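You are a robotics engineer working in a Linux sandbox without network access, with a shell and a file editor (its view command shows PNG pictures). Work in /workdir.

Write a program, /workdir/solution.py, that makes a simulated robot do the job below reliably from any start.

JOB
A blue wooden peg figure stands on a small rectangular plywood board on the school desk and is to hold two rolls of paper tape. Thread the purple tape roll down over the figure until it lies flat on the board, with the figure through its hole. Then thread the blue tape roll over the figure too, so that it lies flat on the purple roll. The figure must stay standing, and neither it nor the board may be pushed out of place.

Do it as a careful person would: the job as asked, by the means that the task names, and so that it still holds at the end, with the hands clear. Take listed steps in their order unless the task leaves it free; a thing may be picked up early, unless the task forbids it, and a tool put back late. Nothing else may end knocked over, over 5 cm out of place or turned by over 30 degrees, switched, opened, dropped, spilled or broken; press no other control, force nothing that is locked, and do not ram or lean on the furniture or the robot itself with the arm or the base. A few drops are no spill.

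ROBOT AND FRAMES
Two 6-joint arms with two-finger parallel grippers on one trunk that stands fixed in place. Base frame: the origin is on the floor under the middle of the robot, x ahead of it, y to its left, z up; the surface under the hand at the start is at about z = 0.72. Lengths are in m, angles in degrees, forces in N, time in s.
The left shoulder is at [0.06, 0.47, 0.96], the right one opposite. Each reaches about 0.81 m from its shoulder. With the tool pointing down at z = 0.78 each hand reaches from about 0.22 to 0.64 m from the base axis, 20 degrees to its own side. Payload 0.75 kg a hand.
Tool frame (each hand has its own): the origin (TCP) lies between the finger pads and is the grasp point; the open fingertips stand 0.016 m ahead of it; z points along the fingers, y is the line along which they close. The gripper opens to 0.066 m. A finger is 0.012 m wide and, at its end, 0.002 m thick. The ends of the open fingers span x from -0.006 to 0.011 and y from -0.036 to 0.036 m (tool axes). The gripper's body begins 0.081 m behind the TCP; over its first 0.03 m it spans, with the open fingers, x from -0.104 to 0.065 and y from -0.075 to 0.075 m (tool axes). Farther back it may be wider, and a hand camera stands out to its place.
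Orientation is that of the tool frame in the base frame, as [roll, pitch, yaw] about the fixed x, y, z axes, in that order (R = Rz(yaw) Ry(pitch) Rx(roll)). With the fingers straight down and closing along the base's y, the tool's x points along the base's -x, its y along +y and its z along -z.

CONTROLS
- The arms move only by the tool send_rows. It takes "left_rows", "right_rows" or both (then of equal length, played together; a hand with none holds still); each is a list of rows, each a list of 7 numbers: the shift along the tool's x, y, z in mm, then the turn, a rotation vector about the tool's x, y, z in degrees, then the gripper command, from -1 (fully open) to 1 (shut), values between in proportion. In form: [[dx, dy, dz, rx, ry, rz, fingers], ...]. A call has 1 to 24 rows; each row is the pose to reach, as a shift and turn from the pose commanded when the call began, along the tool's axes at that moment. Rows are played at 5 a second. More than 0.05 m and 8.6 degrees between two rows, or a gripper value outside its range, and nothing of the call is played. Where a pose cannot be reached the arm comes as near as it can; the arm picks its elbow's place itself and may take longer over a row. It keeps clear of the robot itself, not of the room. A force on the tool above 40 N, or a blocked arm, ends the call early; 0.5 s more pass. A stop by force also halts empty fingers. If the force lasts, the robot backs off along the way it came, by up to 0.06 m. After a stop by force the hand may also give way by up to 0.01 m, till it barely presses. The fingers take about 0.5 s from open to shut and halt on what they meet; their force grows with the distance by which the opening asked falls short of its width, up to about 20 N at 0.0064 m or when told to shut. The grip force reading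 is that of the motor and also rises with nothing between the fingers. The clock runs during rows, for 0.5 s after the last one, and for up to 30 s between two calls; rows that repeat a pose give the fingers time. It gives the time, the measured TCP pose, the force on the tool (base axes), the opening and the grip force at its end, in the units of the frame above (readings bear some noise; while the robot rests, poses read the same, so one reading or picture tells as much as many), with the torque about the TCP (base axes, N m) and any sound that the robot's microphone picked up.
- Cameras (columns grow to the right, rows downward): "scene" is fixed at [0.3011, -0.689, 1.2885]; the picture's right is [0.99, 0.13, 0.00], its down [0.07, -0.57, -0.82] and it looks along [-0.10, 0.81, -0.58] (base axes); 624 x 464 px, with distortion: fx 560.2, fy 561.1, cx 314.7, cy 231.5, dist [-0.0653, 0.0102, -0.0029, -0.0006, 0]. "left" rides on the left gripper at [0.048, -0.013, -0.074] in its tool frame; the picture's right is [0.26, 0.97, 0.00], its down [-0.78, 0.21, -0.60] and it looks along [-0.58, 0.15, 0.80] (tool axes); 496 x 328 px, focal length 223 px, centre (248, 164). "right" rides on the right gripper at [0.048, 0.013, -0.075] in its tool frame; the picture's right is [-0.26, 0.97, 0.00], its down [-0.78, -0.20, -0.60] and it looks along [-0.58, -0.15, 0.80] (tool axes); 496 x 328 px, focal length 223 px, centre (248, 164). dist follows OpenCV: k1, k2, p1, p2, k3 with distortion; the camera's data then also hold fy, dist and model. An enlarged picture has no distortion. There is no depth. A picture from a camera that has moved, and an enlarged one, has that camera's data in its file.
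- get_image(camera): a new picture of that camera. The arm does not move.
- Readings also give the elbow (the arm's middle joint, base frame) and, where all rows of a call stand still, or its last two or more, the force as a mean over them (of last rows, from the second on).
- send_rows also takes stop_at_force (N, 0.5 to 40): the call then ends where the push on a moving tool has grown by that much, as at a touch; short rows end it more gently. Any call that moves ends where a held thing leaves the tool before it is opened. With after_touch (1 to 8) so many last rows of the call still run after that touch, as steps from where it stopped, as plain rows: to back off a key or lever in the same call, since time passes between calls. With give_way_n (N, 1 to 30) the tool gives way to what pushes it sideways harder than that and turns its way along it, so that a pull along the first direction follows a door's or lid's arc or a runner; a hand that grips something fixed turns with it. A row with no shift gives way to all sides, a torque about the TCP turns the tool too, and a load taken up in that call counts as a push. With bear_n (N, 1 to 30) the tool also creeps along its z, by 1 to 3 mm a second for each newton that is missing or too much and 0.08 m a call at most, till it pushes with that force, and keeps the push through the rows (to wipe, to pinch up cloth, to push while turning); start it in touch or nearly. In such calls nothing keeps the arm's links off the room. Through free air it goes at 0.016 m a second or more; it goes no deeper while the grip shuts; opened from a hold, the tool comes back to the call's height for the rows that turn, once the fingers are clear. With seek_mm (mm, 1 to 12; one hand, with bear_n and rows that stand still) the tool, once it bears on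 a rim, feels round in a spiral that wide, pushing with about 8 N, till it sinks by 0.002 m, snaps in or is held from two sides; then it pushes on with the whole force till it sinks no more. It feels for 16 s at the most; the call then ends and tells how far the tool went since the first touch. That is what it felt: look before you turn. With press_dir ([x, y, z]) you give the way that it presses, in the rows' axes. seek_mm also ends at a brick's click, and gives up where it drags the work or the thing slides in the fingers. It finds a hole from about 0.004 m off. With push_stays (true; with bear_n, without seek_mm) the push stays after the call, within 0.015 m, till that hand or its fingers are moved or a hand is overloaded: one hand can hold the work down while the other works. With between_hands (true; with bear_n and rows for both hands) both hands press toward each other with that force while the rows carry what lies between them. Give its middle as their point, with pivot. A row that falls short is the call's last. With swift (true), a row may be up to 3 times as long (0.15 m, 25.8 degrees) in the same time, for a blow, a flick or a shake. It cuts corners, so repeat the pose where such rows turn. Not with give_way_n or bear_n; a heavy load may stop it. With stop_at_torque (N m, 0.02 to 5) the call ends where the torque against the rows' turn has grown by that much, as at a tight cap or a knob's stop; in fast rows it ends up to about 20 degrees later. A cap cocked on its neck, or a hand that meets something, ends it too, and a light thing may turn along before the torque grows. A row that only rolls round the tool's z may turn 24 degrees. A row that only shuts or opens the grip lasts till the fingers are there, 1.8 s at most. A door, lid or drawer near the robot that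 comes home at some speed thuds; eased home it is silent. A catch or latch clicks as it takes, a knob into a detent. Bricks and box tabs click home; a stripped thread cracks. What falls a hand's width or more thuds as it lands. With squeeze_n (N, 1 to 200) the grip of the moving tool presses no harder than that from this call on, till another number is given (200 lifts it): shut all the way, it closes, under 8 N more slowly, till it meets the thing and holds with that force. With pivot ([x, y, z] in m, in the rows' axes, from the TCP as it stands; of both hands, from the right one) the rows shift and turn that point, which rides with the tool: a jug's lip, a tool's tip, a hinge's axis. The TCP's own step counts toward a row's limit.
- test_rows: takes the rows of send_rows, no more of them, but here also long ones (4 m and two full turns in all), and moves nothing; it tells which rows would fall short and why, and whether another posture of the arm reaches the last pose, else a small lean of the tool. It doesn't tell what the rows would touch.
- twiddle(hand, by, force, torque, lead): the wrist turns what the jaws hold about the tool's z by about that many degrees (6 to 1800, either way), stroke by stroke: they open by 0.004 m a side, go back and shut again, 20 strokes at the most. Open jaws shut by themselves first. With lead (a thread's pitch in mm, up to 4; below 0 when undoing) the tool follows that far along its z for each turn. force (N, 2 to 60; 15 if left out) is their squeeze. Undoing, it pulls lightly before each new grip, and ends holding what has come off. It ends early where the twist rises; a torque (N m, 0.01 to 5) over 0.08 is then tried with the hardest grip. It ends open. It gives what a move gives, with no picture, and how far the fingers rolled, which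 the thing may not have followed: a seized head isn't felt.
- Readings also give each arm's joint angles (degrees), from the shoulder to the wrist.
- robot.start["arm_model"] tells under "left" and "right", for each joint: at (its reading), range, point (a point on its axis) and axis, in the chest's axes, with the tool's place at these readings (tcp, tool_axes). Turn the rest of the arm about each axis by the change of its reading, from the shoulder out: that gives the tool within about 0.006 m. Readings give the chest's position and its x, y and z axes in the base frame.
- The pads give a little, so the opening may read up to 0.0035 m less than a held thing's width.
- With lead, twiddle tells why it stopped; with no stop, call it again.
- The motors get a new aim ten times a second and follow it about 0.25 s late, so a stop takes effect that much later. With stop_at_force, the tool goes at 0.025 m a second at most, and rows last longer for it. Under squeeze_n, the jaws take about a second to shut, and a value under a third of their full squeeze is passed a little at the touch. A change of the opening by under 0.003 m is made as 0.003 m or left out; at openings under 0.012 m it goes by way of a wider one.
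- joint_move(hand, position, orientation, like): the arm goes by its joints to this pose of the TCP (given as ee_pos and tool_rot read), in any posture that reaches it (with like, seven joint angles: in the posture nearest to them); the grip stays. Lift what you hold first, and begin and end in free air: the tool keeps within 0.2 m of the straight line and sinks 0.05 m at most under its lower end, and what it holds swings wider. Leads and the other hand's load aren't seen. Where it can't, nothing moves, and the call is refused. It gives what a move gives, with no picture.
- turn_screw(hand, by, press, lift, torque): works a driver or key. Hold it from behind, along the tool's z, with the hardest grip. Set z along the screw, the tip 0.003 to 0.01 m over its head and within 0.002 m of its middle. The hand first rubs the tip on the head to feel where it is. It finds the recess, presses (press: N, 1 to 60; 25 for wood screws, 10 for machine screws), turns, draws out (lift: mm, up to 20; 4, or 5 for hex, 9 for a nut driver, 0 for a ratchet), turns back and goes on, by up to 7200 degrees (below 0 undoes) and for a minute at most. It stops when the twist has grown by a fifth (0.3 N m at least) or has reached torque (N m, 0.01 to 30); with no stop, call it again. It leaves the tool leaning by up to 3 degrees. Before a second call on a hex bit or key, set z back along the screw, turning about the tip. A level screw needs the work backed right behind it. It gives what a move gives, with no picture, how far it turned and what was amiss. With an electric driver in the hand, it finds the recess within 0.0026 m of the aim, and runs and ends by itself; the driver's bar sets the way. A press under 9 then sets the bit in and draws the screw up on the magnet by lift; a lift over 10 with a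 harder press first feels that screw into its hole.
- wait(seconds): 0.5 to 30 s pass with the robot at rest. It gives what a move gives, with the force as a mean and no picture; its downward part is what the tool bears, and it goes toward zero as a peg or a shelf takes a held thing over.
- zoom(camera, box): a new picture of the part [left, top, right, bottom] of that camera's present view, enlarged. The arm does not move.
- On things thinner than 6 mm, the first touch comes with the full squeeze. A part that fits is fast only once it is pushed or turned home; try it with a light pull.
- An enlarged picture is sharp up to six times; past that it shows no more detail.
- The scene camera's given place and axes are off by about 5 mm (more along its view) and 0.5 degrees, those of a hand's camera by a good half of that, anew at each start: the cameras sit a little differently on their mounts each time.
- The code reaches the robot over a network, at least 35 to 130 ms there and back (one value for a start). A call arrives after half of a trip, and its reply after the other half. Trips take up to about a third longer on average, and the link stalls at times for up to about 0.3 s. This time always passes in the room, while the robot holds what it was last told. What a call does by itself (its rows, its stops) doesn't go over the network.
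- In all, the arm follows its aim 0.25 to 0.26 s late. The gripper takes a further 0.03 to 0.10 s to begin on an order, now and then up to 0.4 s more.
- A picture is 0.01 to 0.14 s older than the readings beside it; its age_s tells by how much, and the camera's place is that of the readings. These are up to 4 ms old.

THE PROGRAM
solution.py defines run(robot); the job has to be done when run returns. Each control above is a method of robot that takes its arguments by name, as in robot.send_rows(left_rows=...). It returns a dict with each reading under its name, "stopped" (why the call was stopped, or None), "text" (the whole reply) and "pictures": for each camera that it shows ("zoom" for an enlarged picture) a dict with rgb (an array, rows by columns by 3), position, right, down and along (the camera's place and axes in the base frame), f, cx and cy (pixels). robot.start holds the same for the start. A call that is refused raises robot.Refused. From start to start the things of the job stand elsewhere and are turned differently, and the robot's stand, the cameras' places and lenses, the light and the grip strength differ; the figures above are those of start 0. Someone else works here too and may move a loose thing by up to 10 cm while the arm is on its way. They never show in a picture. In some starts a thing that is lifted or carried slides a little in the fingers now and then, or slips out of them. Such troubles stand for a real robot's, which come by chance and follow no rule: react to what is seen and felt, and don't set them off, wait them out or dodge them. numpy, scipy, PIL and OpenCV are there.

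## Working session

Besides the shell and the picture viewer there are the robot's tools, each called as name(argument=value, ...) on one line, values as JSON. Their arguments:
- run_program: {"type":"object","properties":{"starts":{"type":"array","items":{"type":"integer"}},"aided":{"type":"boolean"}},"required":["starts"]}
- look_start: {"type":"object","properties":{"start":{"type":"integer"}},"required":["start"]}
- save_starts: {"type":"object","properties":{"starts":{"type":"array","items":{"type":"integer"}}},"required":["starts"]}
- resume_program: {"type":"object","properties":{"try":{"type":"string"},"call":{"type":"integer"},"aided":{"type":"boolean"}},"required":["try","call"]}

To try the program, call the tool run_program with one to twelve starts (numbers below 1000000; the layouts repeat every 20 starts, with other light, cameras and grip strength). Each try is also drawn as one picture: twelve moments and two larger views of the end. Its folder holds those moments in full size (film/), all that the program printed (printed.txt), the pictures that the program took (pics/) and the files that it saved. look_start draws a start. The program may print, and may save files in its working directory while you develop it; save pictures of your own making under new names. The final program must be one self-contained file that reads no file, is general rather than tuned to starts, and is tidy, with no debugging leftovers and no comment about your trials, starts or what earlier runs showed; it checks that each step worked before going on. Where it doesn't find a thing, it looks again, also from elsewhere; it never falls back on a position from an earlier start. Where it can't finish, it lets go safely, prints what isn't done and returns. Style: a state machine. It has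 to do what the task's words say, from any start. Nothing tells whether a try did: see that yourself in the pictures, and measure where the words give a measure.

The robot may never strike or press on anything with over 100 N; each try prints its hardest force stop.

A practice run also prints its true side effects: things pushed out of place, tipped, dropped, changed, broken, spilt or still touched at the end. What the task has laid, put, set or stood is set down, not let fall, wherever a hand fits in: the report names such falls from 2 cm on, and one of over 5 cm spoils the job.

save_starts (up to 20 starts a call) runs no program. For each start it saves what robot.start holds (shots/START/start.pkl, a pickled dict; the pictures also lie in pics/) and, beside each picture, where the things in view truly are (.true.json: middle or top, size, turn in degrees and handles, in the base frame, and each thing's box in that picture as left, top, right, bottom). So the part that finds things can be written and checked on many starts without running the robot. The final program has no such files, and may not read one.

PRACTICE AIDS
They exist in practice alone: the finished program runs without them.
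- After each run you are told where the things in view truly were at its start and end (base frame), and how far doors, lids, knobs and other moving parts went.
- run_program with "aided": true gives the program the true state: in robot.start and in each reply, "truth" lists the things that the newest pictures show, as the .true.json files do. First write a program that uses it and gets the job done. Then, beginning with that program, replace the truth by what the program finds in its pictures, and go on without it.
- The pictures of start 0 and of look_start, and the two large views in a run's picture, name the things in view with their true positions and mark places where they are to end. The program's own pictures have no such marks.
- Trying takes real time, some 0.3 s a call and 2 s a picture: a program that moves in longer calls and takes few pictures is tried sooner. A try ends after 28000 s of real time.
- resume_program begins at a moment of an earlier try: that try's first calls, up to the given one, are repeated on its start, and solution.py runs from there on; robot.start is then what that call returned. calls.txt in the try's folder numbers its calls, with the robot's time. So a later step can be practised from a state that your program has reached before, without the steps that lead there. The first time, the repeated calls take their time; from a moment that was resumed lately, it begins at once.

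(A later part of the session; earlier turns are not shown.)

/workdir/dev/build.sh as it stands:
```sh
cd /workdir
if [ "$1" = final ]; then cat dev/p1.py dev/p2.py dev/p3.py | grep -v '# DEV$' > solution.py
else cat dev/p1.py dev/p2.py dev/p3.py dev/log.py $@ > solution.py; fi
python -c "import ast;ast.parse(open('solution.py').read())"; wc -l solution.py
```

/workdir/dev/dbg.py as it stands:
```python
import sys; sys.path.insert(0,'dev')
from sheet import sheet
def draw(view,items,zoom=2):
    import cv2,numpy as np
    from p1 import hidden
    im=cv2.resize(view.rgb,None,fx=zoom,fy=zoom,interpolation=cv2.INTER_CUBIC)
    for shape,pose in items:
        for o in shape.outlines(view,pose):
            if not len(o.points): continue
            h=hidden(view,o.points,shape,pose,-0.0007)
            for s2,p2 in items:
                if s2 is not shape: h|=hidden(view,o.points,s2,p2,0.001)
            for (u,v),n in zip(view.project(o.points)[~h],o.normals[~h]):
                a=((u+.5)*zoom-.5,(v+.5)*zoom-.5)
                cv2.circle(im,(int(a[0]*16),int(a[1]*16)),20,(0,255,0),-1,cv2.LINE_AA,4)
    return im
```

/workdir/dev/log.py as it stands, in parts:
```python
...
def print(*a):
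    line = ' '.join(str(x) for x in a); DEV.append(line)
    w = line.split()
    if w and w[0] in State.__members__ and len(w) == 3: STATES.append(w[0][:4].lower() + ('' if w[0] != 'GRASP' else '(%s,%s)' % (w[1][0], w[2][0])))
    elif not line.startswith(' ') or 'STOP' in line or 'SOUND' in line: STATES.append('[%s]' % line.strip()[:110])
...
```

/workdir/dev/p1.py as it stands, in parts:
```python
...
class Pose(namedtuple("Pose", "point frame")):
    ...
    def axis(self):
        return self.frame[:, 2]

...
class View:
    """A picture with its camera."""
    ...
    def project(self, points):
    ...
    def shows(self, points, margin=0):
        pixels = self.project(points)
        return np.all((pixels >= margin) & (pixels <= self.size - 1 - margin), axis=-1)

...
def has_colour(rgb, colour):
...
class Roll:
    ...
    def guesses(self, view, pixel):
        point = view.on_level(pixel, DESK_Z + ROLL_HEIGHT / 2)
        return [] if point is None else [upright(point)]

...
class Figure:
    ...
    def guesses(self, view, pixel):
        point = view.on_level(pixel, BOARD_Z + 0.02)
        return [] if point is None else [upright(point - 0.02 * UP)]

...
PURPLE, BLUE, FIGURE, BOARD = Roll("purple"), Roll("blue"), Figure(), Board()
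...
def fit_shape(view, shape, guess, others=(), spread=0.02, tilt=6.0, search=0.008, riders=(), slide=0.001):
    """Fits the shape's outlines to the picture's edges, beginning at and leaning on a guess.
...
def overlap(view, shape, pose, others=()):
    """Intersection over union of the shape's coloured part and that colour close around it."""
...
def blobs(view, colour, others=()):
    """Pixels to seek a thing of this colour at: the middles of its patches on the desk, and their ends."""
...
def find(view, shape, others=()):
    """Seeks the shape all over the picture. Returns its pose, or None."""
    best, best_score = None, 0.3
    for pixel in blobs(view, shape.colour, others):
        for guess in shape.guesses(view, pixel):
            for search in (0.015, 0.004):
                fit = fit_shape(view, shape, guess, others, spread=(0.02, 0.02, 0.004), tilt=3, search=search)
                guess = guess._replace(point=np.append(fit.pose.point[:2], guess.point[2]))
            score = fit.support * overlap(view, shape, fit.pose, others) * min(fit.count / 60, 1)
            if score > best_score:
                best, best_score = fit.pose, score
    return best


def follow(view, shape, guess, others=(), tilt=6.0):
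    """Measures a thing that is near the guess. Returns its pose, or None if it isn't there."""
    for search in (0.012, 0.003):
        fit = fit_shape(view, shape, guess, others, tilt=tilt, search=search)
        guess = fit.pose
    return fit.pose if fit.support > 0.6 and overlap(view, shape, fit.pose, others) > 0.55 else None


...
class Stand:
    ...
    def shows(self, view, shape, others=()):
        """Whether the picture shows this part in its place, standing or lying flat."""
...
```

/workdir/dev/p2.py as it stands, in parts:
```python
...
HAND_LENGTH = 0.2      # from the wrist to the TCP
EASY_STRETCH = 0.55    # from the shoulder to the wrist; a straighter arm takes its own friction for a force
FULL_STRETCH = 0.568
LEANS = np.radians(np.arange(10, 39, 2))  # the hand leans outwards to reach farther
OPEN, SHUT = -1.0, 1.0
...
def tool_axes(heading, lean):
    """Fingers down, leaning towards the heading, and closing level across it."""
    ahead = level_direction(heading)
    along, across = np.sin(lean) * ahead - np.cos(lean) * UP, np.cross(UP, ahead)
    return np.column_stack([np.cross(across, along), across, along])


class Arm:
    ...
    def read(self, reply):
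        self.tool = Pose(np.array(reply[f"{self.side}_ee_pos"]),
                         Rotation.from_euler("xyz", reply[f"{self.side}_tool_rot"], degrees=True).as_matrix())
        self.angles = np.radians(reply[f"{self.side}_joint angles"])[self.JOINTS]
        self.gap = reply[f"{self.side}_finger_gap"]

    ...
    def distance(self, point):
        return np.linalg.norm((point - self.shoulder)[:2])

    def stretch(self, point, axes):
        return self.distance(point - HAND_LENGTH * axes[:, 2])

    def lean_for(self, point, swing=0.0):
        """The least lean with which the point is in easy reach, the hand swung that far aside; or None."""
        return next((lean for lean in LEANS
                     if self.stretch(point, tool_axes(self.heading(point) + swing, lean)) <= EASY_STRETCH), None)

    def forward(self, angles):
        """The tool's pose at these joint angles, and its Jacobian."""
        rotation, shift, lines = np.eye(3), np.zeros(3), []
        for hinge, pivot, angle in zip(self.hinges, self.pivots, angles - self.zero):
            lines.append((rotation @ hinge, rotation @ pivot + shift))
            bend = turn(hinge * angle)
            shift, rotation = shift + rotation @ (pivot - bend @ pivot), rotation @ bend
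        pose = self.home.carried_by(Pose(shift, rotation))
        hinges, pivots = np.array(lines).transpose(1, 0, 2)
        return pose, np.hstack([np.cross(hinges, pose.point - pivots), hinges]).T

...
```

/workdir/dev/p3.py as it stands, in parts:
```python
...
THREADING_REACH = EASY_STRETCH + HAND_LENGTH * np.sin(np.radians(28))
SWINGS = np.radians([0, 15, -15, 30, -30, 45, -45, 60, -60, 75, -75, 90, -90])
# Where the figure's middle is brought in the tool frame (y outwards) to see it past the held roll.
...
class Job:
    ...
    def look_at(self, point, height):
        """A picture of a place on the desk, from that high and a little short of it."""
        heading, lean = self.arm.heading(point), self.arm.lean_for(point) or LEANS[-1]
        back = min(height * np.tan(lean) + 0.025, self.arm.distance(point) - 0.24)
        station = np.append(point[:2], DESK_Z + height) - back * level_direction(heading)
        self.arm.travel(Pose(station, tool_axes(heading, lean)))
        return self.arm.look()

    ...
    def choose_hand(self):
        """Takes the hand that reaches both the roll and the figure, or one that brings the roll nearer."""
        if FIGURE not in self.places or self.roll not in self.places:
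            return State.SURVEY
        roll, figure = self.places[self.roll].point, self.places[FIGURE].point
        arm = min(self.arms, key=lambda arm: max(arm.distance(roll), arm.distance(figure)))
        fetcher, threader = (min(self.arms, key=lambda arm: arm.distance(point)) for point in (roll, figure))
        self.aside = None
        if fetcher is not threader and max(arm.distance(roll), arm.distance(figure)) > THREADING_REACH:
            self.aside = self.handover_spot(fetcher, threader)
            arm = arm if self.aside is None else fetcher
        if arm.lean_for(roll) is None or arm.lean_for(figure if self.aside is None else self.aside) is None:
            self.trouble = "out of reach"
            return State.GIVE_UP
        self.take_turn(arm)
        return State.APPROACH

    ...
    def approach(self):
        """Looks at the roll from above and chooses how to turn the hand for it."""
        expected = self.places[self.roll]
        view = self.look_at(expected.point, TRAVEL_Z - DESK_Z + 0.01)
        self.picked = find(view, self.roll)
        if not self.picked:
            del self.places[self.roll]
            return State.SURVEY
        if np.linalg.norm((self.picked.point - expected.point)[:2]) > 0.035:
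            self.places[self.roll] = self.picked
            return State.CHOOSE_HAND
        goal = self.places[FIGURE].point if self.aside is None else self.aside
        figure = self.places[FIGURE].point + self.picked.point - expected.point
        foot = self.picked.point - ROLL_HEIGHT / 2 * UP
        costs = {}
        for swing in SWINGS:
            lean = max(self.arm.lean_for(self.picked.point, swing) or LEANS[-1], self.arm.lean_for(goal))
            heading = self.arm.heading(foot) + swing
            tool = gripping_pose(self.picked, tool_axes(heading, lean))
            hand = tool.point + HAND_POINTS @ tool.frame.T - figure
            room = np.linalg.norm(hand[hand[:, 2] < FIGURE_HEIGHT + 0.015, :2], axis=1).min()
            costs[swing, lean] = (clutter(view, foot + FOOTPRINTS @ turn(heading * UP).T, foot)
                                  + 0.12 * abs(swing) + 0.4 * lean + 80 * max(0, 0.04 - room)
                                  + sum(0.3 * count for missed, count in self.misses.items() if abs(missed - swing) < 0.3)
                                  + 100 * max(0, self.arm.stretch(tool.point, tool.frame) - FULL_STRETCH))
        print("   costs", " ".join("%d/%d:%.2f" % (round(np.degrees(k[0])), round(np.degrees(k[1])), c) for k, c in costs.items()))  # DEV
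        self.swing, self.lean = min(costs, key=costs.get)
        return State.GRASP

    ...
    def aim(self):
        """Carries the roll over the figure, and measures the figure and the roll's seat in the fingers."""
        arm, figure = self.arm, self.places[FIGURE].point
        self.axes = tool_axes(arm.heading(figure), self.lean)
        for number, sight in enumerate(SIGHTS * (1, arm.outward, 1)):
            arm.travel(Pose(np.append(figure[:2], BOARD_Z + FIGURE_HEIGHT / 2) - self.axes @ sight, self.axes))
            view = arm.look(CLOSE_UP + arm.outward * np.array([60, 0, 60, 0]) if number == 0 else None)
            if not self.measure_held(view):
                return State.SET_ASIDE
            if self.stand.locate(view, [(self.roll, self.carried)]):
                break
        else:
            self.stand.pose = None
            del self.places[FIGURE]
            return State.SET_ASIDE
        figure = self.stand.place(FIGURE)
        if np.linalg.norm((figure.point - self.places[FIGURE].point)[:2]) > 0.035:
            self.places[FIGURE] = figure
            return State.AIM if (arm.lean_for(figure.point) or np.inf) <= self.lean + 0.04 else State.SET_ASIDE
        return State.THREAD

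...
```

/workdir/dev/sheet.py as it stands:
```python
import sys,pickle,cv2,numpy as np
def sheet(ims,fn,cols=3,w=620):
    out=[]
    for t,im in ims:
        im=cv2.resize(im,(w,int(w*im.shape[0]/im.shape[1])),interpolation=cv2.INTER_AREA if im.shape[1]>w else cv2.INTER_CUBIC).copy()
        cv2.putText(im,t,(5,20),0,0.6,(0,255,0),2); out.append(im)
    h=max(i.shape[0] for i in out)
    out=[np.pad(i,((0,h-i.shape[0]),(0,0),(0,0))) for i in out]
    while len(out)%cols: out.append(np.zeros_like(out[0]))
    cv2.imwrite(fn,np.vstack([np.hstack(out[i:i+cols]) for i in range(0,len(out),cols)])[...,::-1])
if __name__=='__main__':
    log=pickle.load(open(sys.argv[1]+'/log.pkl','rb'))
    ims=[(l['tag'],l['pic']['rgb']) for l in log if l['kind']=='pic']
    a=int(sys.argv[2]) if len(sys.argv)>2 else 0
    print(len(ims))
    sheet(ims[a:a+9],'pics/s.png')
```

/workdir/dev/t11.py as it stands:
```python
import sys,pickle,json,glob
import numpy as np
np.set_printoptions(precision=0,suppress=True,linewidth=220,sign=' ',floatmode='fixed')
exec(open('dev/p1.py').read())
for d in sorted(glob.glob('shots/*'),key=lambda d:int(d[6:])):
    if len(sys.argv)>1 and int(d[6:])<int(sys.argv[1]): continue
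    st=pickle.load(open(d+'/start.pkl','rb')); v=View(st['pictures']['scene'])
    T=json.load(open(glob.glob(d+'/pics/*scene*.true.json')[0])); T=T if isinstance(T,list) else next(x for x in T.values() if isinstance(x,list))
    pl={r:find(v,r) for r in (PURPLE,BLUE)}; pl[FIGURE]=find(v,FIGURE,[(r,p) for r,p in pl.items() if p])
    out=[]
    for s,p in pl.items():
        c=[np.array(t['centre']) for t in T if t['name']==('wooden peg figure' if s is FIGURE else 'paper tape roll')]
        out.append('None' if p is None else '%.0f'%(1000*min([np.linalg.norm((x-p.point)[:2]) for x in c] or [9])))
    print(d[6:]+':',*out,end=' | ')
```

View /workdir/pics/s.png

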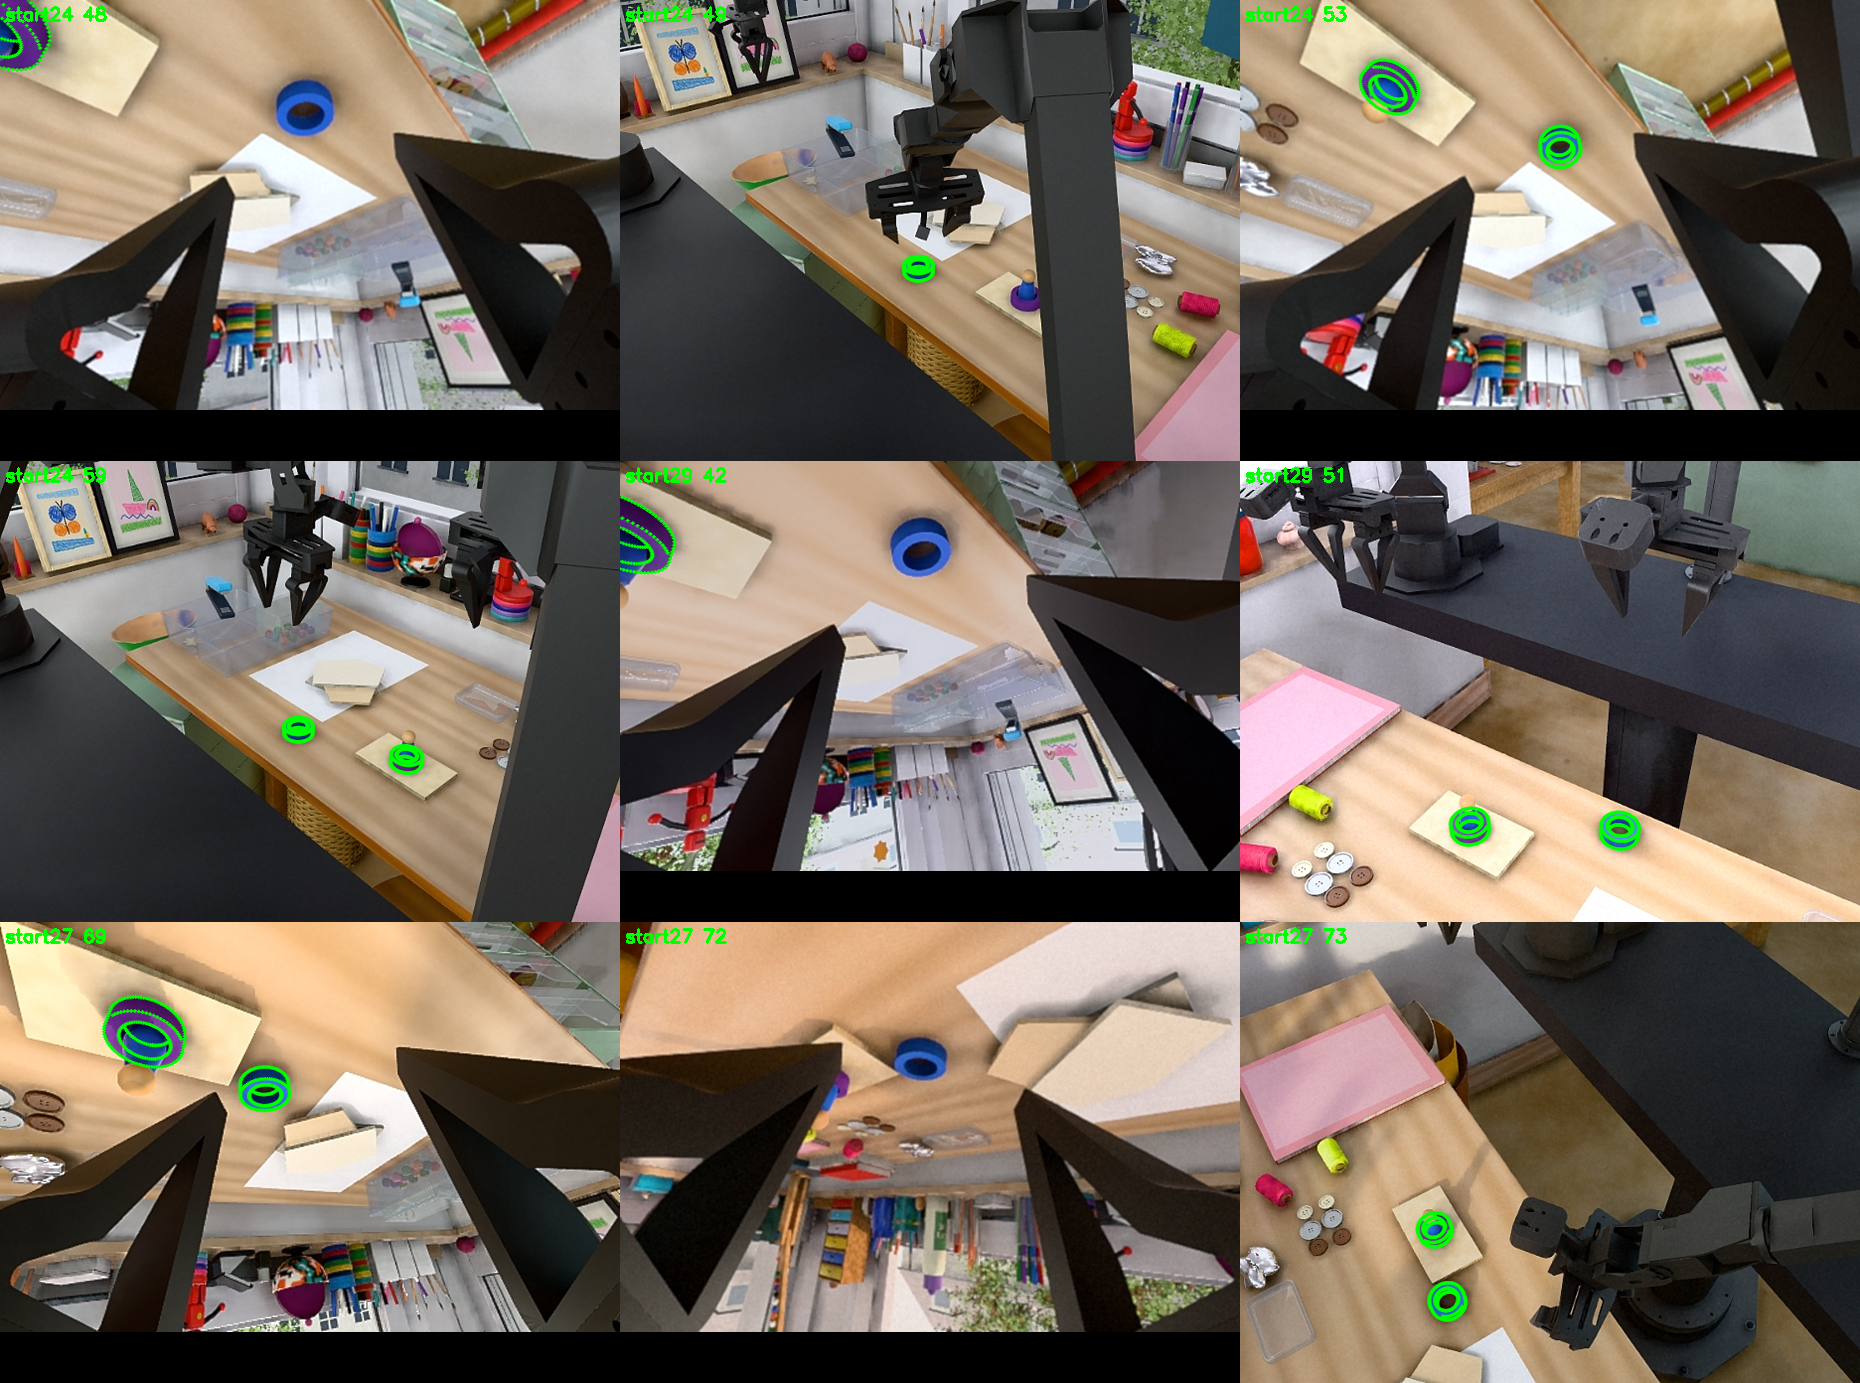

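```bash
cd /workdir; cat > /tmp/x.py <<'E'
import sys,pickle; sys.path.insert(0,'dev')
import numpy as np
np.set_printoptions(precision=1,suppress=True,linewidth=220,sign=' ',floatmode='fixed')
exec(open('dev/p1.py').read())
from dbg import draw
from sheet import sheet
ims=[]
for r,c in (('011_start24',48),('011_start29',42),('011_start27',72)):
    l={l['call']:l for l in pickle.load(open('runs/'+r+'/log.pkl','rb'))}[c]; v=View(l['pic']); v.origin=l['origin']
    n=0
    for px in blobs(v,'blue'):
        g=BLUE.guesses(v,px)[0]
        for search in (0.015,0.004):
            fit=fit_shape(v,BLUE,g,(),spread=(.02,.02,.004),tilt=3,search=search); g=g._replace(point=np.append(fit.pose.point[:2],g.point[2]))
        print(r,px,fit.pose.point*1000,np.degrees(fit.pose.axis[:2]),fit.count,round(fit.support,2),round(overlap(v,BLUE,fit.pose),2))
        if 200<px[0]<290 and n==0:
            n=1; im=draw(v,[(BLUE,fit.pose)],zoom=6); u,w=(px*6).astype(int); ims.append((r,im[w-200:w+200,u-300:u+300]))
    m=has_colour(v.smooth,'blue'); print(cv2.connectedComponentsWithStats(m.astype(np.uint8))[2][1:][cv2.connectedComponentsWithStats(m.astype(np.uint8))[2][1:,4]>300])
sheet(ims,'pics/s.png')
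E
python /tmp/x.py
```

```text
011_start24 [ 243.4   86.0] [ 400.4   52.7  728.1] [ 1.9  1.0] 70 0.33 0.42
011_start24 [ 254.8   81.2] [ 400.4   52.7  728.1] [ 1.9  1.0] 71 0.33 0.42
011_start24 [ 232.1   90.7] [ 400.4   52.7  728.0] [ 1.9  1.0] 71 0.33 0.42
[[  222    65    45    43  1398]
 [  181   264    23    32   321]]
011_start29 [ 239.6   68.4] [ 358.0   73.0  732.3] [-6.9 -7.4] 71 0.33 0.53
011_start29 [ 250.6   62.6] [ 358.0   73.1  732.3] [-6.9 -7.4] 71 0.33 0.53
011_start29 [ 228.6   74.2] [ 358.0   73.0  732.3] [-6.9 -7.4] 71 0.33 0.53
011_start29 [  8.1  75.5] [499.0 -86.1 727.4] [ 0.3 -0.4] 9 0.35 0.82
011_start29 [  8.9  65.9] [468.9 -62.8 727.6] [-0.1 -0.0] 12 0.08 0.15
011_start29 [  7.3  85.1] [499.5 -86.2 727.3] [ 0.2 -0.4] 11 0.42 0.83
[[  217    46    47    46  1461]
 [    0    56    23    41   611]]
011_start27 [ 240.1  109.5] [558.9  -7.3 728.8] [-2.7  4.5] 77 0.37 0.42
011_start27 [ 250.7  110.4] [558.9  -7.3 728.8] [-2.7  4.5] 77 0.37 0.42
011_start27 [ 229.5  108.5] [559.2  -7.4 728.5] [-2.8  4.4] 79 0.38 0.42
011_start27 [ 167.7  140.1] [ 611.3 -240.1  727.7] [-0.3 -0.5] 21 0.11 0.19
011_start27 [ 170.5  135.1] [ 599.4 -221.4  727.4] [-0.2 -0.6] 22 0.12 0.17
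011_start27 [ 164.8  145.1] [ 653.3 -239.1  727.4] [ 0.1  0.0] 18 0.09 0.2
[[  219    94    42    32  1037]
 [  201   221    19    41   498]]
```

View /workdir/pics/s.png

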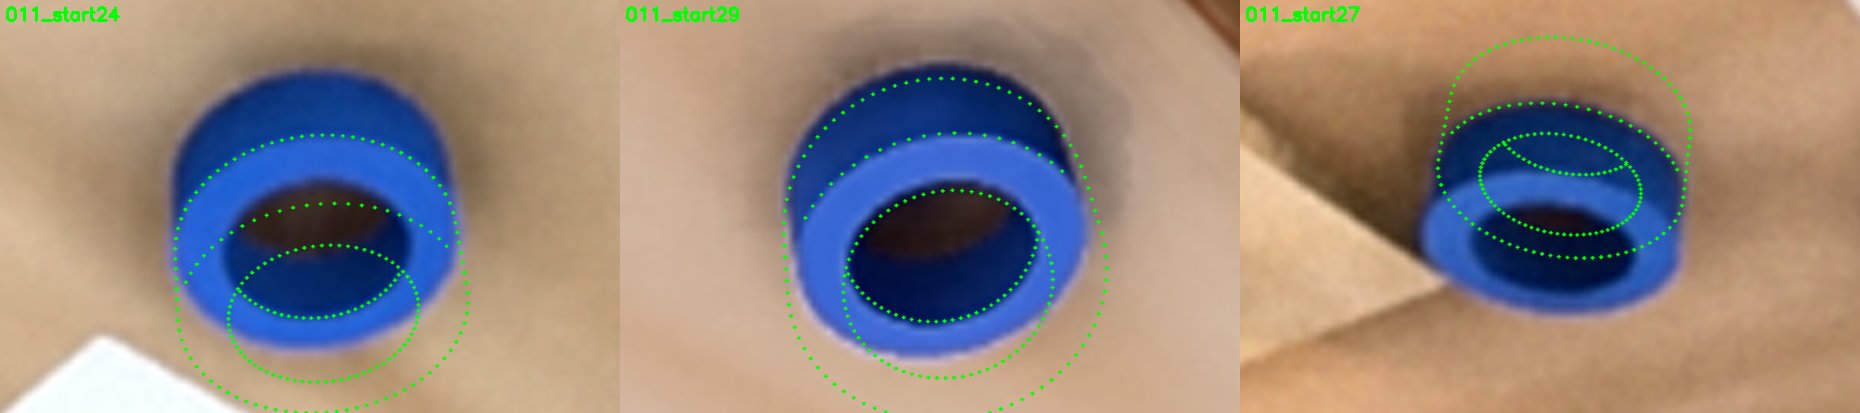

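```bash
cd /workdir; python - <<'E'
s=open('dev/p1.py').read()
s=s.replace("guess = guess._replace(point=np.append(fit.pose.point[:2], guess.point[2]))","guess = fit.pose")
open('dev/p1.py','w').write(s)
E
cat > dev/t13.py <<'E'
"""find() of rolls on all logged full hand pictures with an empty hand; lists misses and false finds."""
import sys,pickle,os; sys.path.insert(0,'dev')
import numpy as np
np.set_printoptions(precision=0,suppress=True,linewidth=220,sign=' ',floatmode='fixed')
src=open('dev/p1.py').read()
for kv in os.environ.get('SUB','').split(';'):
    if kv: a,b=kv.split('=>'); assert a in src,a; src=src.replace(a,b)
exec(src)
n=0;E=[]
for r in sys.argv[1:]:
    for l in pickle.load(open(r+'/log.pkl','rb')):
        if l.get('held') or ('tool' in l and l['tool'][0][2]<0.83): continue
        v=View(l['pic']); v.origin=l.get('origin',v.origin)
        T=[np.array(t['centre']) for t in l['truth'] or [] if t['name']=='paper tape roll']
        F=[np.array(t['centre']) for t in l['truth'] or [] if t['name']=='wooden peg figure']
        found=[p for s in (PURPLE,BLUE) if (p:=find(v,s))]
        for p in found:
            d=min([np.linalg.norm((t-p.point)[:2]) for t in T] or [9]); E.append(d)
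            if d>0.045: print(r,l['call'],'FALSE',p.point*1000,round(d*1000))
        for t in T:
            if t[2]<0.73 and v.shows(t,25) and min([np.linalg.norm((t-p.point)[:2]) for p in found] or [9])>0.045: print(r,l['tag'],'MISSED',t,v.project(t))
            n+=1
print(n,len(E),np.percentile(E,[50,90,99])*1000)
E
(python dev/t13.py runs/011* > /tmp/a.txt &  python dev/t13.py runs/010* runs/009* >/tmp/b.txt; wait); cat /tmp/a.txt /tmp/b.txt; python dev/t11.py
```

```text
runs/011_start24 12 right MISSED [ 0.  0.  1.] [ 434.  150.]
runs/011_start24 46 right MISSED [ 0.  0.  1.] [ 439.  120.]
runs/011_start24 64 right MISSED [ 0.  0.  1.] [ 355.  150.]
runs/011_start26 42 right MISSED [ 0.  0.  1.] [ 429.  148.]
runs/011_start28 4 right MISSED [ 0.  0.  1.] [ 386.  212.]
runs/011_start28 10 right MISSED [ 0.  0.  1.] [ 384.  206.]
runs/011_start28 44 right MISSED [ 0.  0.  1.] [ 406.   89.]
runs/011_start29 56 right MISSED [ 0.  0.  1.] [ 390.  144.]
runs/011_start31 4 right MISSED [ 0.  0.  1.] [ 406.  157.]
runs/011_start31 10 right MISSED [ 0.  0.  1.] [ 402.  152.]
158 120 [  8.  20.  31.]
runs/010_start17 4 right MISSED [ 0.  0.  1.] [ 414.  204.]
runs/010_start17 34 right MISSED [ 0.  0.  1.] [ 452.  129.]
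runs/010_start18 4 right MISSED [ 0.  0.  1.] [ 422.  177.]
runs/010_start18 12 right MISSED [ 0.  0.  1.] [ 419.  172.]
runs/010_start19 4 right MISSED [ 0. -0.  1.] [ 366.  140.]
runs/010_start20 4 right MISSED [ 0.  0.  1.] [ 407.  201.]
runs/010_start20 10 right MISSED [ 0.  0.  1.] [ 404.  197.]
runs/010_start22 4 right MISSED [ 0. -0.  1.] [ 385.  169.]
runs/009_start11 4 right MISSED [ 0.  0.  1.] [ 408.  151.]
runs/009_start12 12 right MISSED [ 0.  0.  1.] [ 427.  179.]
runs/009_start13 4 right MISSED [ 0. -0.  1.] [ 437.  154.]
runs/009_start14 4 right MISSED [ 0.  0.  1.] [ 351.  200.]
runs/009_start2 4 right MISSED [ 0. -0.  1.] [ 376.  172.]
runs/009_start8 4 right MISSED [ 0.  0.  1.] [ 410.  204.]
runs/009_start8 10 right MISSED [ 0.  0.  1.] [ 409.  200.]
runs/009_start8 44 right MISSED [ 0.  0.  1.] [ 401.   90.]
188 139 [  6.  15.  21.]
0: 9 9 8 | 1: 9 15 11 | 2: 8 9 7 | 3: 10 10 12 | 4: 11 9 9 | 5: 9 6 8 | 6: 4 3 3 | 7: 9 8 8 | 8: 9 8 8 | 9: 5 3 5 | 10: 10 9 9 | 11: 1 1 2 | 12: 12 16 15 | 13: 7 5 7 | 14: 11 11 11 | 15: 3 4 2 | 16: 7 9 8 | 17: 9 10 11 | 18: 1 2 2 | 19: 6 6 6 | 
```

```bash
cd /workdir; python - <<'E'
s=open('dev/p2.py').read()
s=s.replace("np.arange(10, 39, 2)","np.arange(10, 45, 2)")
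a=s.index("    def lean_for"); b=s.index("    def forward")
s=s[:a]+'''    def lean_for(self, point, swing=0.0):
        """The least lean that brings the point into easy reach, the hand swung that far aside; else the most."""
        heading = self.heading(point) + swing
        return next((lean for lean in LEANS if self.stretch(point, tool_axes(heading, lean)) <= EASY_STRETCH), LEANS[-1])

'''+s[b:]
open('dev/p2.py','w').write(s)
s=open('dev/p3.py').read()
s=s.replace("self.arm.lean_for(point) or LEANS[-1]","self.arm.lean_for(point)").replace("self.arm.lean_for(self.picked.point, swing) or LEANS[-1]","self.arm.lean_for(self.picked.point, swing)")
s=s.replace("(arm.lean_for(figure.point) or np.inf)","arm.lean_for(figure.point)")
s=s.replace("if fetcher is not threader and max(arm.distance(roll), arm.distance(figure)) > THREADING_REACH:","if max(arm.distance(roll), arm.distance(figure)) > max(THREADING_REACH, threader.distance(figure) + 0.01):")
s=s.replace("if arm.lean_for(roll) is None or arm.lean_for(figure if self.aside is None else self.aside) is None:","if max(arm.distance(roll), threader.distance(figure)) > FARTHEST_REACH:")
s=s.replace("SWINGS = np","FARTHEST_REACH = FULL_STRETCH + HAND_LENGTH * np.sin(LEANS[-1]) + 0.02\nSWINGS = np")
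open('dev/p3.py','w').write(s)
E
sh dev/build.sh
```

```text
1180 solution.py
```

run_program(starts=[27,32,33,34,35,36], aided=true)

```text
start 27: the program ran to its end; ended at 145 s after 102 calls; force stops 0; side effects: none; picture: runs/012_start27/film.png
truly, at the start (base frame, m): paper tape roll middle [0.51, -0.227, 0.727], turned -126.0 degrees; plywood plaque middle [0.51, -0.11, 0.724], turned -90.0 degrees; paper tape roll middle [0.449, 0.076, 0.727], turned -48.0 degrees; twine reel middle [0.592, -0.315, 0.736], turned -86.0 degrees; pink paper middle [0.53, -0.48, 0.732], its own corners [[0.388, -0.382, 0.732], [0.392, -0.582, 0.732], [0.672, -0.578, 0.732], [0.668, -0.378, 0.732]], 100% lying open; pink folder middle [0.525, -0.48, 0.726], turned -88.0 degrees; button middle [0.631, -0.247, 0.722], turned -72.0 degrees; twine reel middle [0.693, -0.302, 0.736], turned -65.0 degrees; button middle [0.634, -0.216, 0.722], turned -99.0 degrees; wooden peg figure middle [0.51, -0.11, 0.758], turned -90.0 degrees; button middle [0.666, -0.247, 0.722], turned -90.0 degrees; button middle [0.632, -0.18, 0.722], turned -96.0 degrees; button middle [0.668, -0.214, 0.722], turned -93.0 degrees; button middle [0.668, -0.183, 0.722], turned -76.0 degrees; plywood offcut middle [0.608, 0.109, 0.729], turned -115.0 degrees; plywood offcut middle [0.631, 0.131, 0.735], turned -39.0 degrees
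truly, at the end (base frame, m): paper tape roll middle [0.51, -0.111, 0.735], turned -121.0 degrees; plywood plaque middle [0.51, -0.11, 0.724], turned -90.0 degrees; paper tape roll middle [0.513, -0.111, 0.75], turned -78.0 degrees; pink paper middle [0.53, -0.48, 0.732], its own corners [[0.388, -0.382, 0.732], [0.392, -0.582, 0.732], [0.672, -0.578, 0.732], [0.668, -0.378, 0.732]], 100% lying open; pink folder middle [0.525, -0.48, 0.726], turned -88.0 degrees; twine reel middle [0.592, -0.315, 0.736], turned -86.0 degrees; wooden peg figure middle [0.511, -0.111, 0.758], turned -90.0 degrees; button middle [0.631, -0.247, 0.722], turned -72.0 degrees
truly, parts that move: stool seat turns from 0 (shut) to 3600 (open) degrees: -0 at the start, -0 to -0 on the way, -0 at the end; clear bead case lid turns from 0 (shut) to 105 (open) degrees: -0 at the start, -0 to -0 on the way, -0 at the end
surv choo appr gras(p,r) appr choo appr gras(p,r) aim thre rele insp choo appr gras(b,l) set_ choo appr gras(b,r) aim thre rele insp park [Done: both rolls lie flat around the standing figure.] [calls 102 time 145.2 cpu 8 Fmax 28]

start 32: the program ran to its end; ended at 110 s after 78 calls; force stops 0; side effects: none; picture: runs/012_start32/film.png
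truly, at the start (base frame, m): paper tape roll middle [0.453, -0.199, 0.727], turned 134.0 degrees; plywood plaque middle [0.46, -0.01, 0.724], turned -90.0 degrees; paper tape roll middle [0.366, 0.115, 0.727], turned 29.0 degrees; wooden peg figure middle [0.46, -0.01, 0.758], turned -90.0 degrees; twine reel middle [0.542, -0.215, 0.736], turned -86.0 degrees; plywood offcut middle [0.558, 0.209, 0.729], turned -115.0 degrees; button middle [0.581, -0.148, 0.722], turned -73.0 degrees; plywood offcut middle [0.581, 0.231, 0.735], turned -39.0 degrees; plywood offcut middle [0.57, 0.222, 0.723], turned -70.0 degrees; button middle [0.584, -0.116, 0.722], turned -99.0 degrees; button middle [0.582, -0.08, 0.722], turned -96.0 degrees; pink paper middle [0.48, -0.38, 0.732], its own corners [[0.338, -0.283, 0.732], [0.342, -0.482, 0.732], [0.622, -0.478, 0.732], [0.618, -0.278, 0.732]], 100% lying open; pink folder middle [0.475, -0.38, 0.726], turned -88.0 degrees; button middle [0.616, -0.148, 0.722], turned -90.0 degrees; button middle [0.618, -0.114, 0.722], turned -93.0 degrees; twine reel middle [0.643, -0.202, 0.736], turned -65.0 degrees
truly, at the end (base frame, m): paper tape roll middle [0.461, -0.009, 0.735], turned 146.0 degrees; plywood plaque middle [0.46, -0.01, 0.724], turned -90.0 degrees; paper tape roll middle [0.46, -0.009, 0.75], turned 19.0 degrees; stapler arm middle [0.514, 0.556, 0.835], turned to -0.0 degrees (shut 0.0, open 16.0); pink paper middle [0.48, -0.38, 0.732], its own corners [[0.338, -0.283, 0.732], [0.342, -0.482, 0.732], [0.622, -0.478, 0.732], [0.618, -0.278, 0.732]], 100% lying open; pink folder middle [0.475, -0.38, 0.726], turned -88.0 degrees; stapler middle [0.515, 0.558, 0.803], turned -112.0 degrees; plywood star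 middle [0.438, 0.556, 0.726], turned -68.0 degrees; clear box middle [0.545, 0.438, 0.754], turned -90.0 degrees; clear bead case lid middle [0.608, 0.438, 0.803], turned to -0.0 degrees (shut 0.0, open 105.0); clear box middle [0.5, 0.558, 0.754], turned -90.0 degrees; wooden bead middle [0.57, 0.439, 0.735], turned -102.0 degrees; wooden bead middle [0.573, 0.416, 0.735], turned -77.0 degrees; wooden bead middle [0.57, 0.46, 0.735], turned -66.0 degrees; clear bead case middle [0.61, 0.438, 0.761], turned -90.0 degrees; wooden bead middle [0.598, 0.414, 0.735], turned -85.0 degrees
truly, parts that move: stapler arm turns from 0 (shut) to 16 (open) degrees: -0 at the start, -0 to -0 on the way, -0 at the end; clear bead case lid turns from 0 (shut) to 105 (open) degrees: -0 at the start, -0 to -0 on the way, -0 at the end
surv choo appr gras(p,r) appr choo appr gras(p,r) aim thre rele insp choo appr gras(b,l) aim thre rele insp park [Done: both rolls lie flat around the standing figure.] [calls 78 time 109.5 cpu 8 Fmax 29]

start 33: the program ran to its end; ended at 91 s after 69 calls; force stops 0; side effects: none; picture: runs/012_start33/film.png
truly, at the start (base frame, m): paper tape roll middle [0.352, -0.267, 0.727], turned 177.0 degrees; plywood plaque middle [0.46, -0.06, 0.724], turned -90.0 degrees; paper tape roll middle [0.343, -0.02, 0.727], turned -8.0 degrees; wooden peg figure middle [0.46, -0.06, 0.758], turned -90.0 degrees; pink paper middle [0.48, -0.43, 0.732], its own corners [[0.338, -0.333, 0.732], [0.342, -0.532, 0.732], [0.622, -0.528, 0.732], [0.618, -0.328, 0.732]], 100% lying open; pink folder middle [0.475, -0.43, 0.726], turned -88.0 degrees; twine reel middle [0.542, -0.265, 0.736], turned -86.0 degrees; lamp shade middle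 [0.728, -0.205, 1.164], turned to 0.0 degrees (shut -50.0, open 50.0); plywood offcut middle [0.558, 0.159, 0.729], turned -115.0 degrees; lamp boom middle [0.727, -0.385, 1.225], turned to -0.1 degrees (shut -20.0, open 35.0); plywood offcut middle [0.581, 0.181, 0.735], turned -39.0 degrees; plywood offcut middle [0.57, 0.172, 0.723], turned -70.0 degrees; lamp arm middle [0.726, -0.556, 1.069], turned to -0.0 degrees (shut -25.0, open 15.0); twine reel middle [0.643, -0.252, 0.736], turned -65.0 degrees; button middle [0.582, -0.13, 0.722], turned -96.0 degrees; button middle [0.584, -0.166, 0.722], turned -99.0 degrees
truly, at the end (base frame, m): paper tape roll middle [0.459, -0.06, 0.735], turned -157.0 degrees; plywood plaque middle [0.46, -0.06, 0.724], turned -90.0 degrees; paper tape roll middle [0.459, -0.06, 0.75], turned 24.0 degrees; stapler middle [0.515, 0.508, 0.803], turned -112.0 degrees; pink paper middle [0.48, -0.43, 0.732], its own corners [[0.338, -0.333, 0.732], [0.342, -0.532, 0.732], [0.622, -0.528, 0.732], [0.618, -0.328, 0.732]], 100% lying open; pink folder middle [0.475, -0.43, 0.726], turned -88.0 degrees; plywood star middle [0.438, 0.506, 0.726], turned -68.0 degrees; clear box middle [0.5, 0.508, 0.754], turned -90.0 degrees; clear box middle [0.545, 0.388, 0.754], turned -90.0 degrees; clear bead case lid middle [0.608, 0.388, 0.803], turned to -0.0 degrees (shut 0.0, open 105.0); twine reel middle [0.542, -0.265, 0.736], turned -86.0 degrees; clear bead case middle [0.61, 0.388, 0.761], turned -90.0 degrees; plywood offcut middle [0.581, 0.181, 0.735], turned -39.0 degrees; lamp arm middle [0.726, -0.556, 1.069], turned to -0.0 degrees (shut -25.0, open 15.0); drawing paper middle [0.595, 0.218, 0.72], its own corners [[0.447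, 0.323, 0.721], [0.447, 0.113, 0.721], [0.743, 0.113, 0.72], [0.744, 0.323, 0.72]], 100% lying open; plywood offcut middle [0.558, 0.159, 0.729], turned -115.0 degrees
truly, parts that move: lamp shade turns from -50 (shut) to 50 (open) degrees: 0 at the start, 0 to 0 on the way, 0 at the end; lamp boom turns from -20 (shut) to 35 (open) degrees: -0.1 at the start, -0.1 to -0.1 on the way, -0.1 at the end; lamp arm turns from -25 (shut) to 15 (open) degrees: -0 at the start, -0 to -0 on the way, -0 at the end; clear bead case lid turns from 0 (shut) to 105 (open) degrees: -0 at the start, -0 to -0 on the way, -0 at the end; stapler arm turns from 0 (shut) to 16 (open) degrees: -0 at the start, -0 to -0 on the way, -0 at the end
surv choo appr gras(p,r) aim thre rele insp choo appr gras(b,r) aim thre rele insp park [Done: both rolls lie flat around the standing figure.] [calls 69 time 91.3 cpu 7 Fmax 28]

start 34: the program ran to its end; ended at 97 s after 72 calls; force stops 0; side effects: none; picture: runs/012_start34/film.png
truly, at the start (base frame, m): paper tape roll middle [0.35, -0.122, 0.727], turned 150.0 degrees; plywood plaque middle [0.46, -0.01, 0.724], turned -90.0 degrees; paper tape roll middle [0.386, 0.114, 0.727], turned 74.0 degrees; wooden peg figure middle [0.46, -0.01, 0.758], turned -90.0 degrees; plywood offcut middle [0.558, 0.209, 0.729], turned -115.0 degrees; plywood offcut middle [0.581, 0.231, 0.735], turned -39.0 degrees; plywood offcut middle [0.57, 0.222, 0.723], turned -70.0 degrees; drawing paper middle [0.595, 0.268, 0.72], its own corners [[0.447, 0.373, 0.721], [0.446, 0.163, 0.721], [0.743, 0.163, 0.72], [0.743, 0.373, 0.72]], 100% lying open; twine reel middle [0.542, -0.215, 0.736], turned -86.0 degrees; button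 middle [0.582, -0.08, 0.722], turned -96.0 degrees; button middle [0.581, -0.147, 0.722], turned -72.0 degrees; button middle [0.584, -0.116, 0.722], turned -99.0 degrees; button middle [0.618, -0.083, 0.722], turned -76.0 degrees; clear bead case lid middle [0.608, 0.438, 0.803], turned to -0.0 degrees (shut 0.0, open 105.0); clear box middle [0.545, 0.438, 0.754], turned -90.0 degrees; button middle [0.616, -0.147, 0.722], turned -90.0 degrees
truly, at the end (base frame, m): paper tape roll middle [0.461, -0.007, 0.735], turned 162.0 degrees; plywood plaque middle [0.46, -0.01, 0.724], turned -90.0 degrees; paper tape roll middle [0.459, -0.009, 0.75], turned 70.0 degrees; stapler arm middle [0.514, 0.556, 0.835], turned to -0.0 degrees (shut 0.0, open 16.0); pink paper middle [0.48, -0.38, 0.732], its own corners [[0.338, -0.282, 0.732], [0.342, -0.482, 0.732], [0.622, -0.478, 0.732], [0.618, -0.278, 0.732]], 100% lying open; pink folder middle [0.475, -0.38, 0.726], turned -88.0 degrees; stapler middle [0.515, 0.558, 0.803], turned -112.0 degrees; plywood star middle [0.437, 0.556, 0.726], turned -68.0 degrees; clear box middle [0.545, 0.438, 0.754], turned -90.0 degrees; clear bead case lid middle [0.608, 0.438, 0.803], turned to -0.0 degrees (shut 0.0, open 105.0); clear box middle [0.5, 0.558, 0.754], turned -90.0 degrees; wooden bead middle [0.573, 0.416, 0.735], turned -77.0 degrees; wooden bead middle [0.57, 0.439, 0.735], turned -102.0 degrees; wooden bead middle [0.57, 0.46, 0.735], turned -66.0 degrees; clear bead case middle [0.61, 0.438, 0.761], turned -90.0 degrees; wooden bead middle [0.598, 0.414, 0.735], turned -85.0 degrees
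truly, parts that move: clear bead case lid turns from 0 (shut) to 105 (open) degrees: -0 at the start, -0 to -0 on the way, -0 at the end; stapler arm turns from 0 (shut) to 16 (open) degrees: -0 at the start, -0 to -0 on the way, -0 at the end; stool seat turns from 0 (shut) to 3600 (open) degrees: -0 at the start, -0 to -0 on the way, -0 at the end
surv choo appr gras(p,r) aim thre rele insp choo appr gras(b,l) aim thre rele insp park [Done: both rolls lie flat around the standing figure.] [calls 72 time 97.3 cpu 7 Fmax 26]

start 35: the program ran to its end; ended at 134 s after 88 calls; force stops 0; side effects: none; picture: runs/012_start35/film.png
truly, at the start (base frame, m): paper tape roll middle [0.364, -0.233, 0.727], turned 52.0 degrees; plywood plaque middle [0.46, -0.06, 0.724], turned -90.0 degrees; paper tape roll middle [0.343, 0.146, 0.727], turned -26.0 degrees; wooden peg figure middle [0.46, -0.06, 0.758], turned -90.0 degrees; twine reel middle [0.542, -0.265, 0.736], turned -86.0 degrees; button middle [0.581, -0.198, 0.722], turned -73.0 degrees; button middle [0.584, -0.166, 0.722], turned -99.0 degrees; button middle [0.582, -0.13, 0.722], turned -96.0 degrees; button middle [0.616, -0.198, 0.722], turned -90.0 degrees; lamp shade middle [0.728, -0.205, 1.164], turned to 0.0 degrees (shut -50.0, open 50.0); button middle [0.618, -0.164, 0.722], turned -93.0 degrees; button middle [0.618, -0.133, 0.722], turned -76.0 degrees; plywood offcut middle [0.558, 0.159, 0.729], turned -115.0 degrees; pink paper middle [0.48, -0.43, 0.732], its own corners [[0.338, -0.333, 0.732], [0.342, -0.532, 0.732], [0.622, -0.528, 0.732], [0.618, -0.328, 0.732]], 100% lying open; twine reel middle [0.643, -0.252, 0.736], turned -65.0 degrees; pink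 folder middle [0.475, -0.43, 0.726], turned -88.0 degrees
truly, at the end (base frame, m): paper tape roll middle [0.46, -0.059, 0.735], turned 62.0 degrees; plywood plaque middle [0.46, -0.06, 0.724], turned -90.0 degrees; paper tape roll middle [0.46, -0.061, 0.75], turned -68.0 degrees; stapler arm middle [0.514, 0.506, 0.835], turned to -0.0 degrees (shut 0.0, open 16.0); stapler middle [0.515, 0.508, 0.803], turned -112.0 degrees; pink paper middle [0.48, -0.43, 0.732], its own corners [[0.338, -0.333, 0.732], [0.342, -0.532, 0.732], [0.622, -0.528, 0.732], [0.618, -0.328, 0.732]], 100% lying open; pink folder middle [0.475, -0.43, 0.726], turned -88.0 degrees; plywood star middle [0.438, 0.506, 0.726], turned -68.0 degrees; clear box middle [0.5, 0.508, 0.754], turned -90.0 degrees; clear box middle [0.545, 0.388, 0.754], turned -90.0 degrees; clear bead case lid middle [0.608, 0.388, 0.803], turned to -0.0 degrees (shut 0.0, open 105.0); wooden bead middle [0.57, 0.41, 0.735], turned -66.0 degrees; wooden bead middle [0.57, 0.389, 0.735], turned -102.0 degrees; wooden bead middle [0.573, 0.366, 0.735], turned -77.0 degrees; twine reel middle [0.542, -0.265, 0.736], turned -86.0 degrees; clear bead case middle [0.61, 0.388, 0.761], turned -90.0 degrees
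truly, parts that move: lamp shade turns from -50 (shut) to 50 (open) degrees: 0 at the start, 0 to 0 on the way, 0 at the end; stapler arm turns from 0 (shut) to 16 (open) degrees: -0 at the start, -0 to -0 on the way, -0 at the end; clear bead case lid turns from 0 (shut) to 105 (open) degrees: -0 at the start, -0 to -0 on the way, -0 at the end
surv choo appr gras(p,r) aim thre rele insp choo appr gras(b,l) set_ choo appr gras(b,r) aim thre rele insp park [Done: both rolls lie flat around the standing figure.] [calls 88 time 133.9 cpu 8 Fmax 24]

start 36: the program ran to its end; ended at 93 s after 71 calls; force stops 0; side effects: none; picture: runs/012_start36/film.png
truly, at the start (base frame, m): paper tape roll middle [0.304, -0.291, 0.727], turned -138.0 degrees; plywood plaque middle [0.41, -0.11, 0.724], turned -90.0 degrees; paper tape roll middle [0.31, 0.0, 0.727], turned -54.0 degrees; wooden peg figure middle [0.41, -0.11, 0.758], turned -90.0 degrees; lamp shade middle [0.678, -0.255, 1.164], turned to 0.0 degrees (shut -50.0, open 50.0); plywood offcut middle [0.508, 0.109, 0.729], turned -115.0 degrees; lamp boom middle [0.677, -0.435, 1.225], turned to -0.1 degrees (shut -20.0, open 35.0); plywood offcut middle [0.531, 0.131, 0.735], turned -39.0 degrees; plywood offcut middle [0.52, 0.122, 0.723], turned -70.0 degrees; twine reel middle [0.492, -0.315, 0.736], turned -86.0 degrees; pink paper middle [0.43, -0.48, 0.732], its own corners [[0.288, -0.382, 0.732], [0.292, -0.582, 0.732], [0.572, -0.578, 0.732], [0.568, -0.378, 0.732]], 100% lying open; pink folder middle [0.425, -0.48, 0.726], turned -88.0 degrees; drawing paper middle [0.545, 0.168, 0.72], its own corners [[0.397, 0.273, 0.721], [0.396, 0.063, 0.721], [0.693, 0.063, 0.72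], [0.693, 0.273, 0.72]], 100% lying open; button middle [0.531, -0.247, 0.722], turned -72.0 degrees; button middle [0.532, -0.18, 0.722], turned -96.0 degrees; twine reel middle [0.593, -0.302, 0.736], turned -65.0 degrees
truly, at the end (base frame, m): paper tape roll middle [0.41, -0.109, 0.735], turned -128.0 degrees; plywood plaque middle [0.41, -0.11, 0.724], turned -90.0 degrees; paper tape roll middle [0.41, -0.11, 0.75], turned -60.0 degrees; stapler arm middle [0.464, 0.456, 0.835], turned to -0.0 degrees (shut 0.0, open 16.0); stapler middle [0.465, 0.458, 0.803], turned -112.0 degrees; plywood star middle [0.387, 0.456, 0.726], turned -68.0 degrees; clear box middle [0.45, 0.458, 0.754], turned -90.0 degrees; pink paper middle [0.43, -0.48, 0.732], its own corners [[0.288, -0.382, 0.732], [0.292, -0.582, 0.732], [0.572, -0.578, 0.732], [0.568, -0.378, 0.732]], 100% lying open; pink folder middle [0.425, -0.48, 0.726], turned -88.0 degrees; clear bead case lid middle [0.558, 0.338, 0.803], turned to -0.0 degrees (shut 0.0, open 105.0); clear box middle [0.495, 0.338, 0.754], turned -90.0 degrees; twine reel middle [0.492, -0.315, 0.736], turned -86.0 degrees; clear bead case middle [0.56, 0.338, 0.761], turned -90.0 degrees; button middle [0.531, -0.247, 0.722], turned -72.0 degrees; twine reel middle [0.593, -0.302, 0.736], turned -65.0 degrees; wooden peg figure middle [0.41, -0.11, 0.758], turned -90.0 degrees
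truly, parts that move: lamp shade turns from -50 (shut) to 50 (open) degrees: 0 at the start, 0 to 0 on the way, 0 at the end; lamp boom turns from -20 (shut) to 35 (open) degrees: -0.1 at the start, -0.1 to -0.1 on the way, -0.1 at the end; stapler arm turns from 0 (shut) to 16 (open) degrees: -0 at the start, -0 to -0 on the way, -0 at the end; clear bead case lid turns from 0 (shut) to 105 (open) degrees: -0 at the start, -0 to -0 on the way, -0 at the end
surv choo appr gras(p,r) aim thre rele insp choo appr gras(b,r) aim thre rele insp park [Done: both rolls lie flat around the standing figure.] [calls 71 time 93.4 cpu 7 Fmax 21]
```

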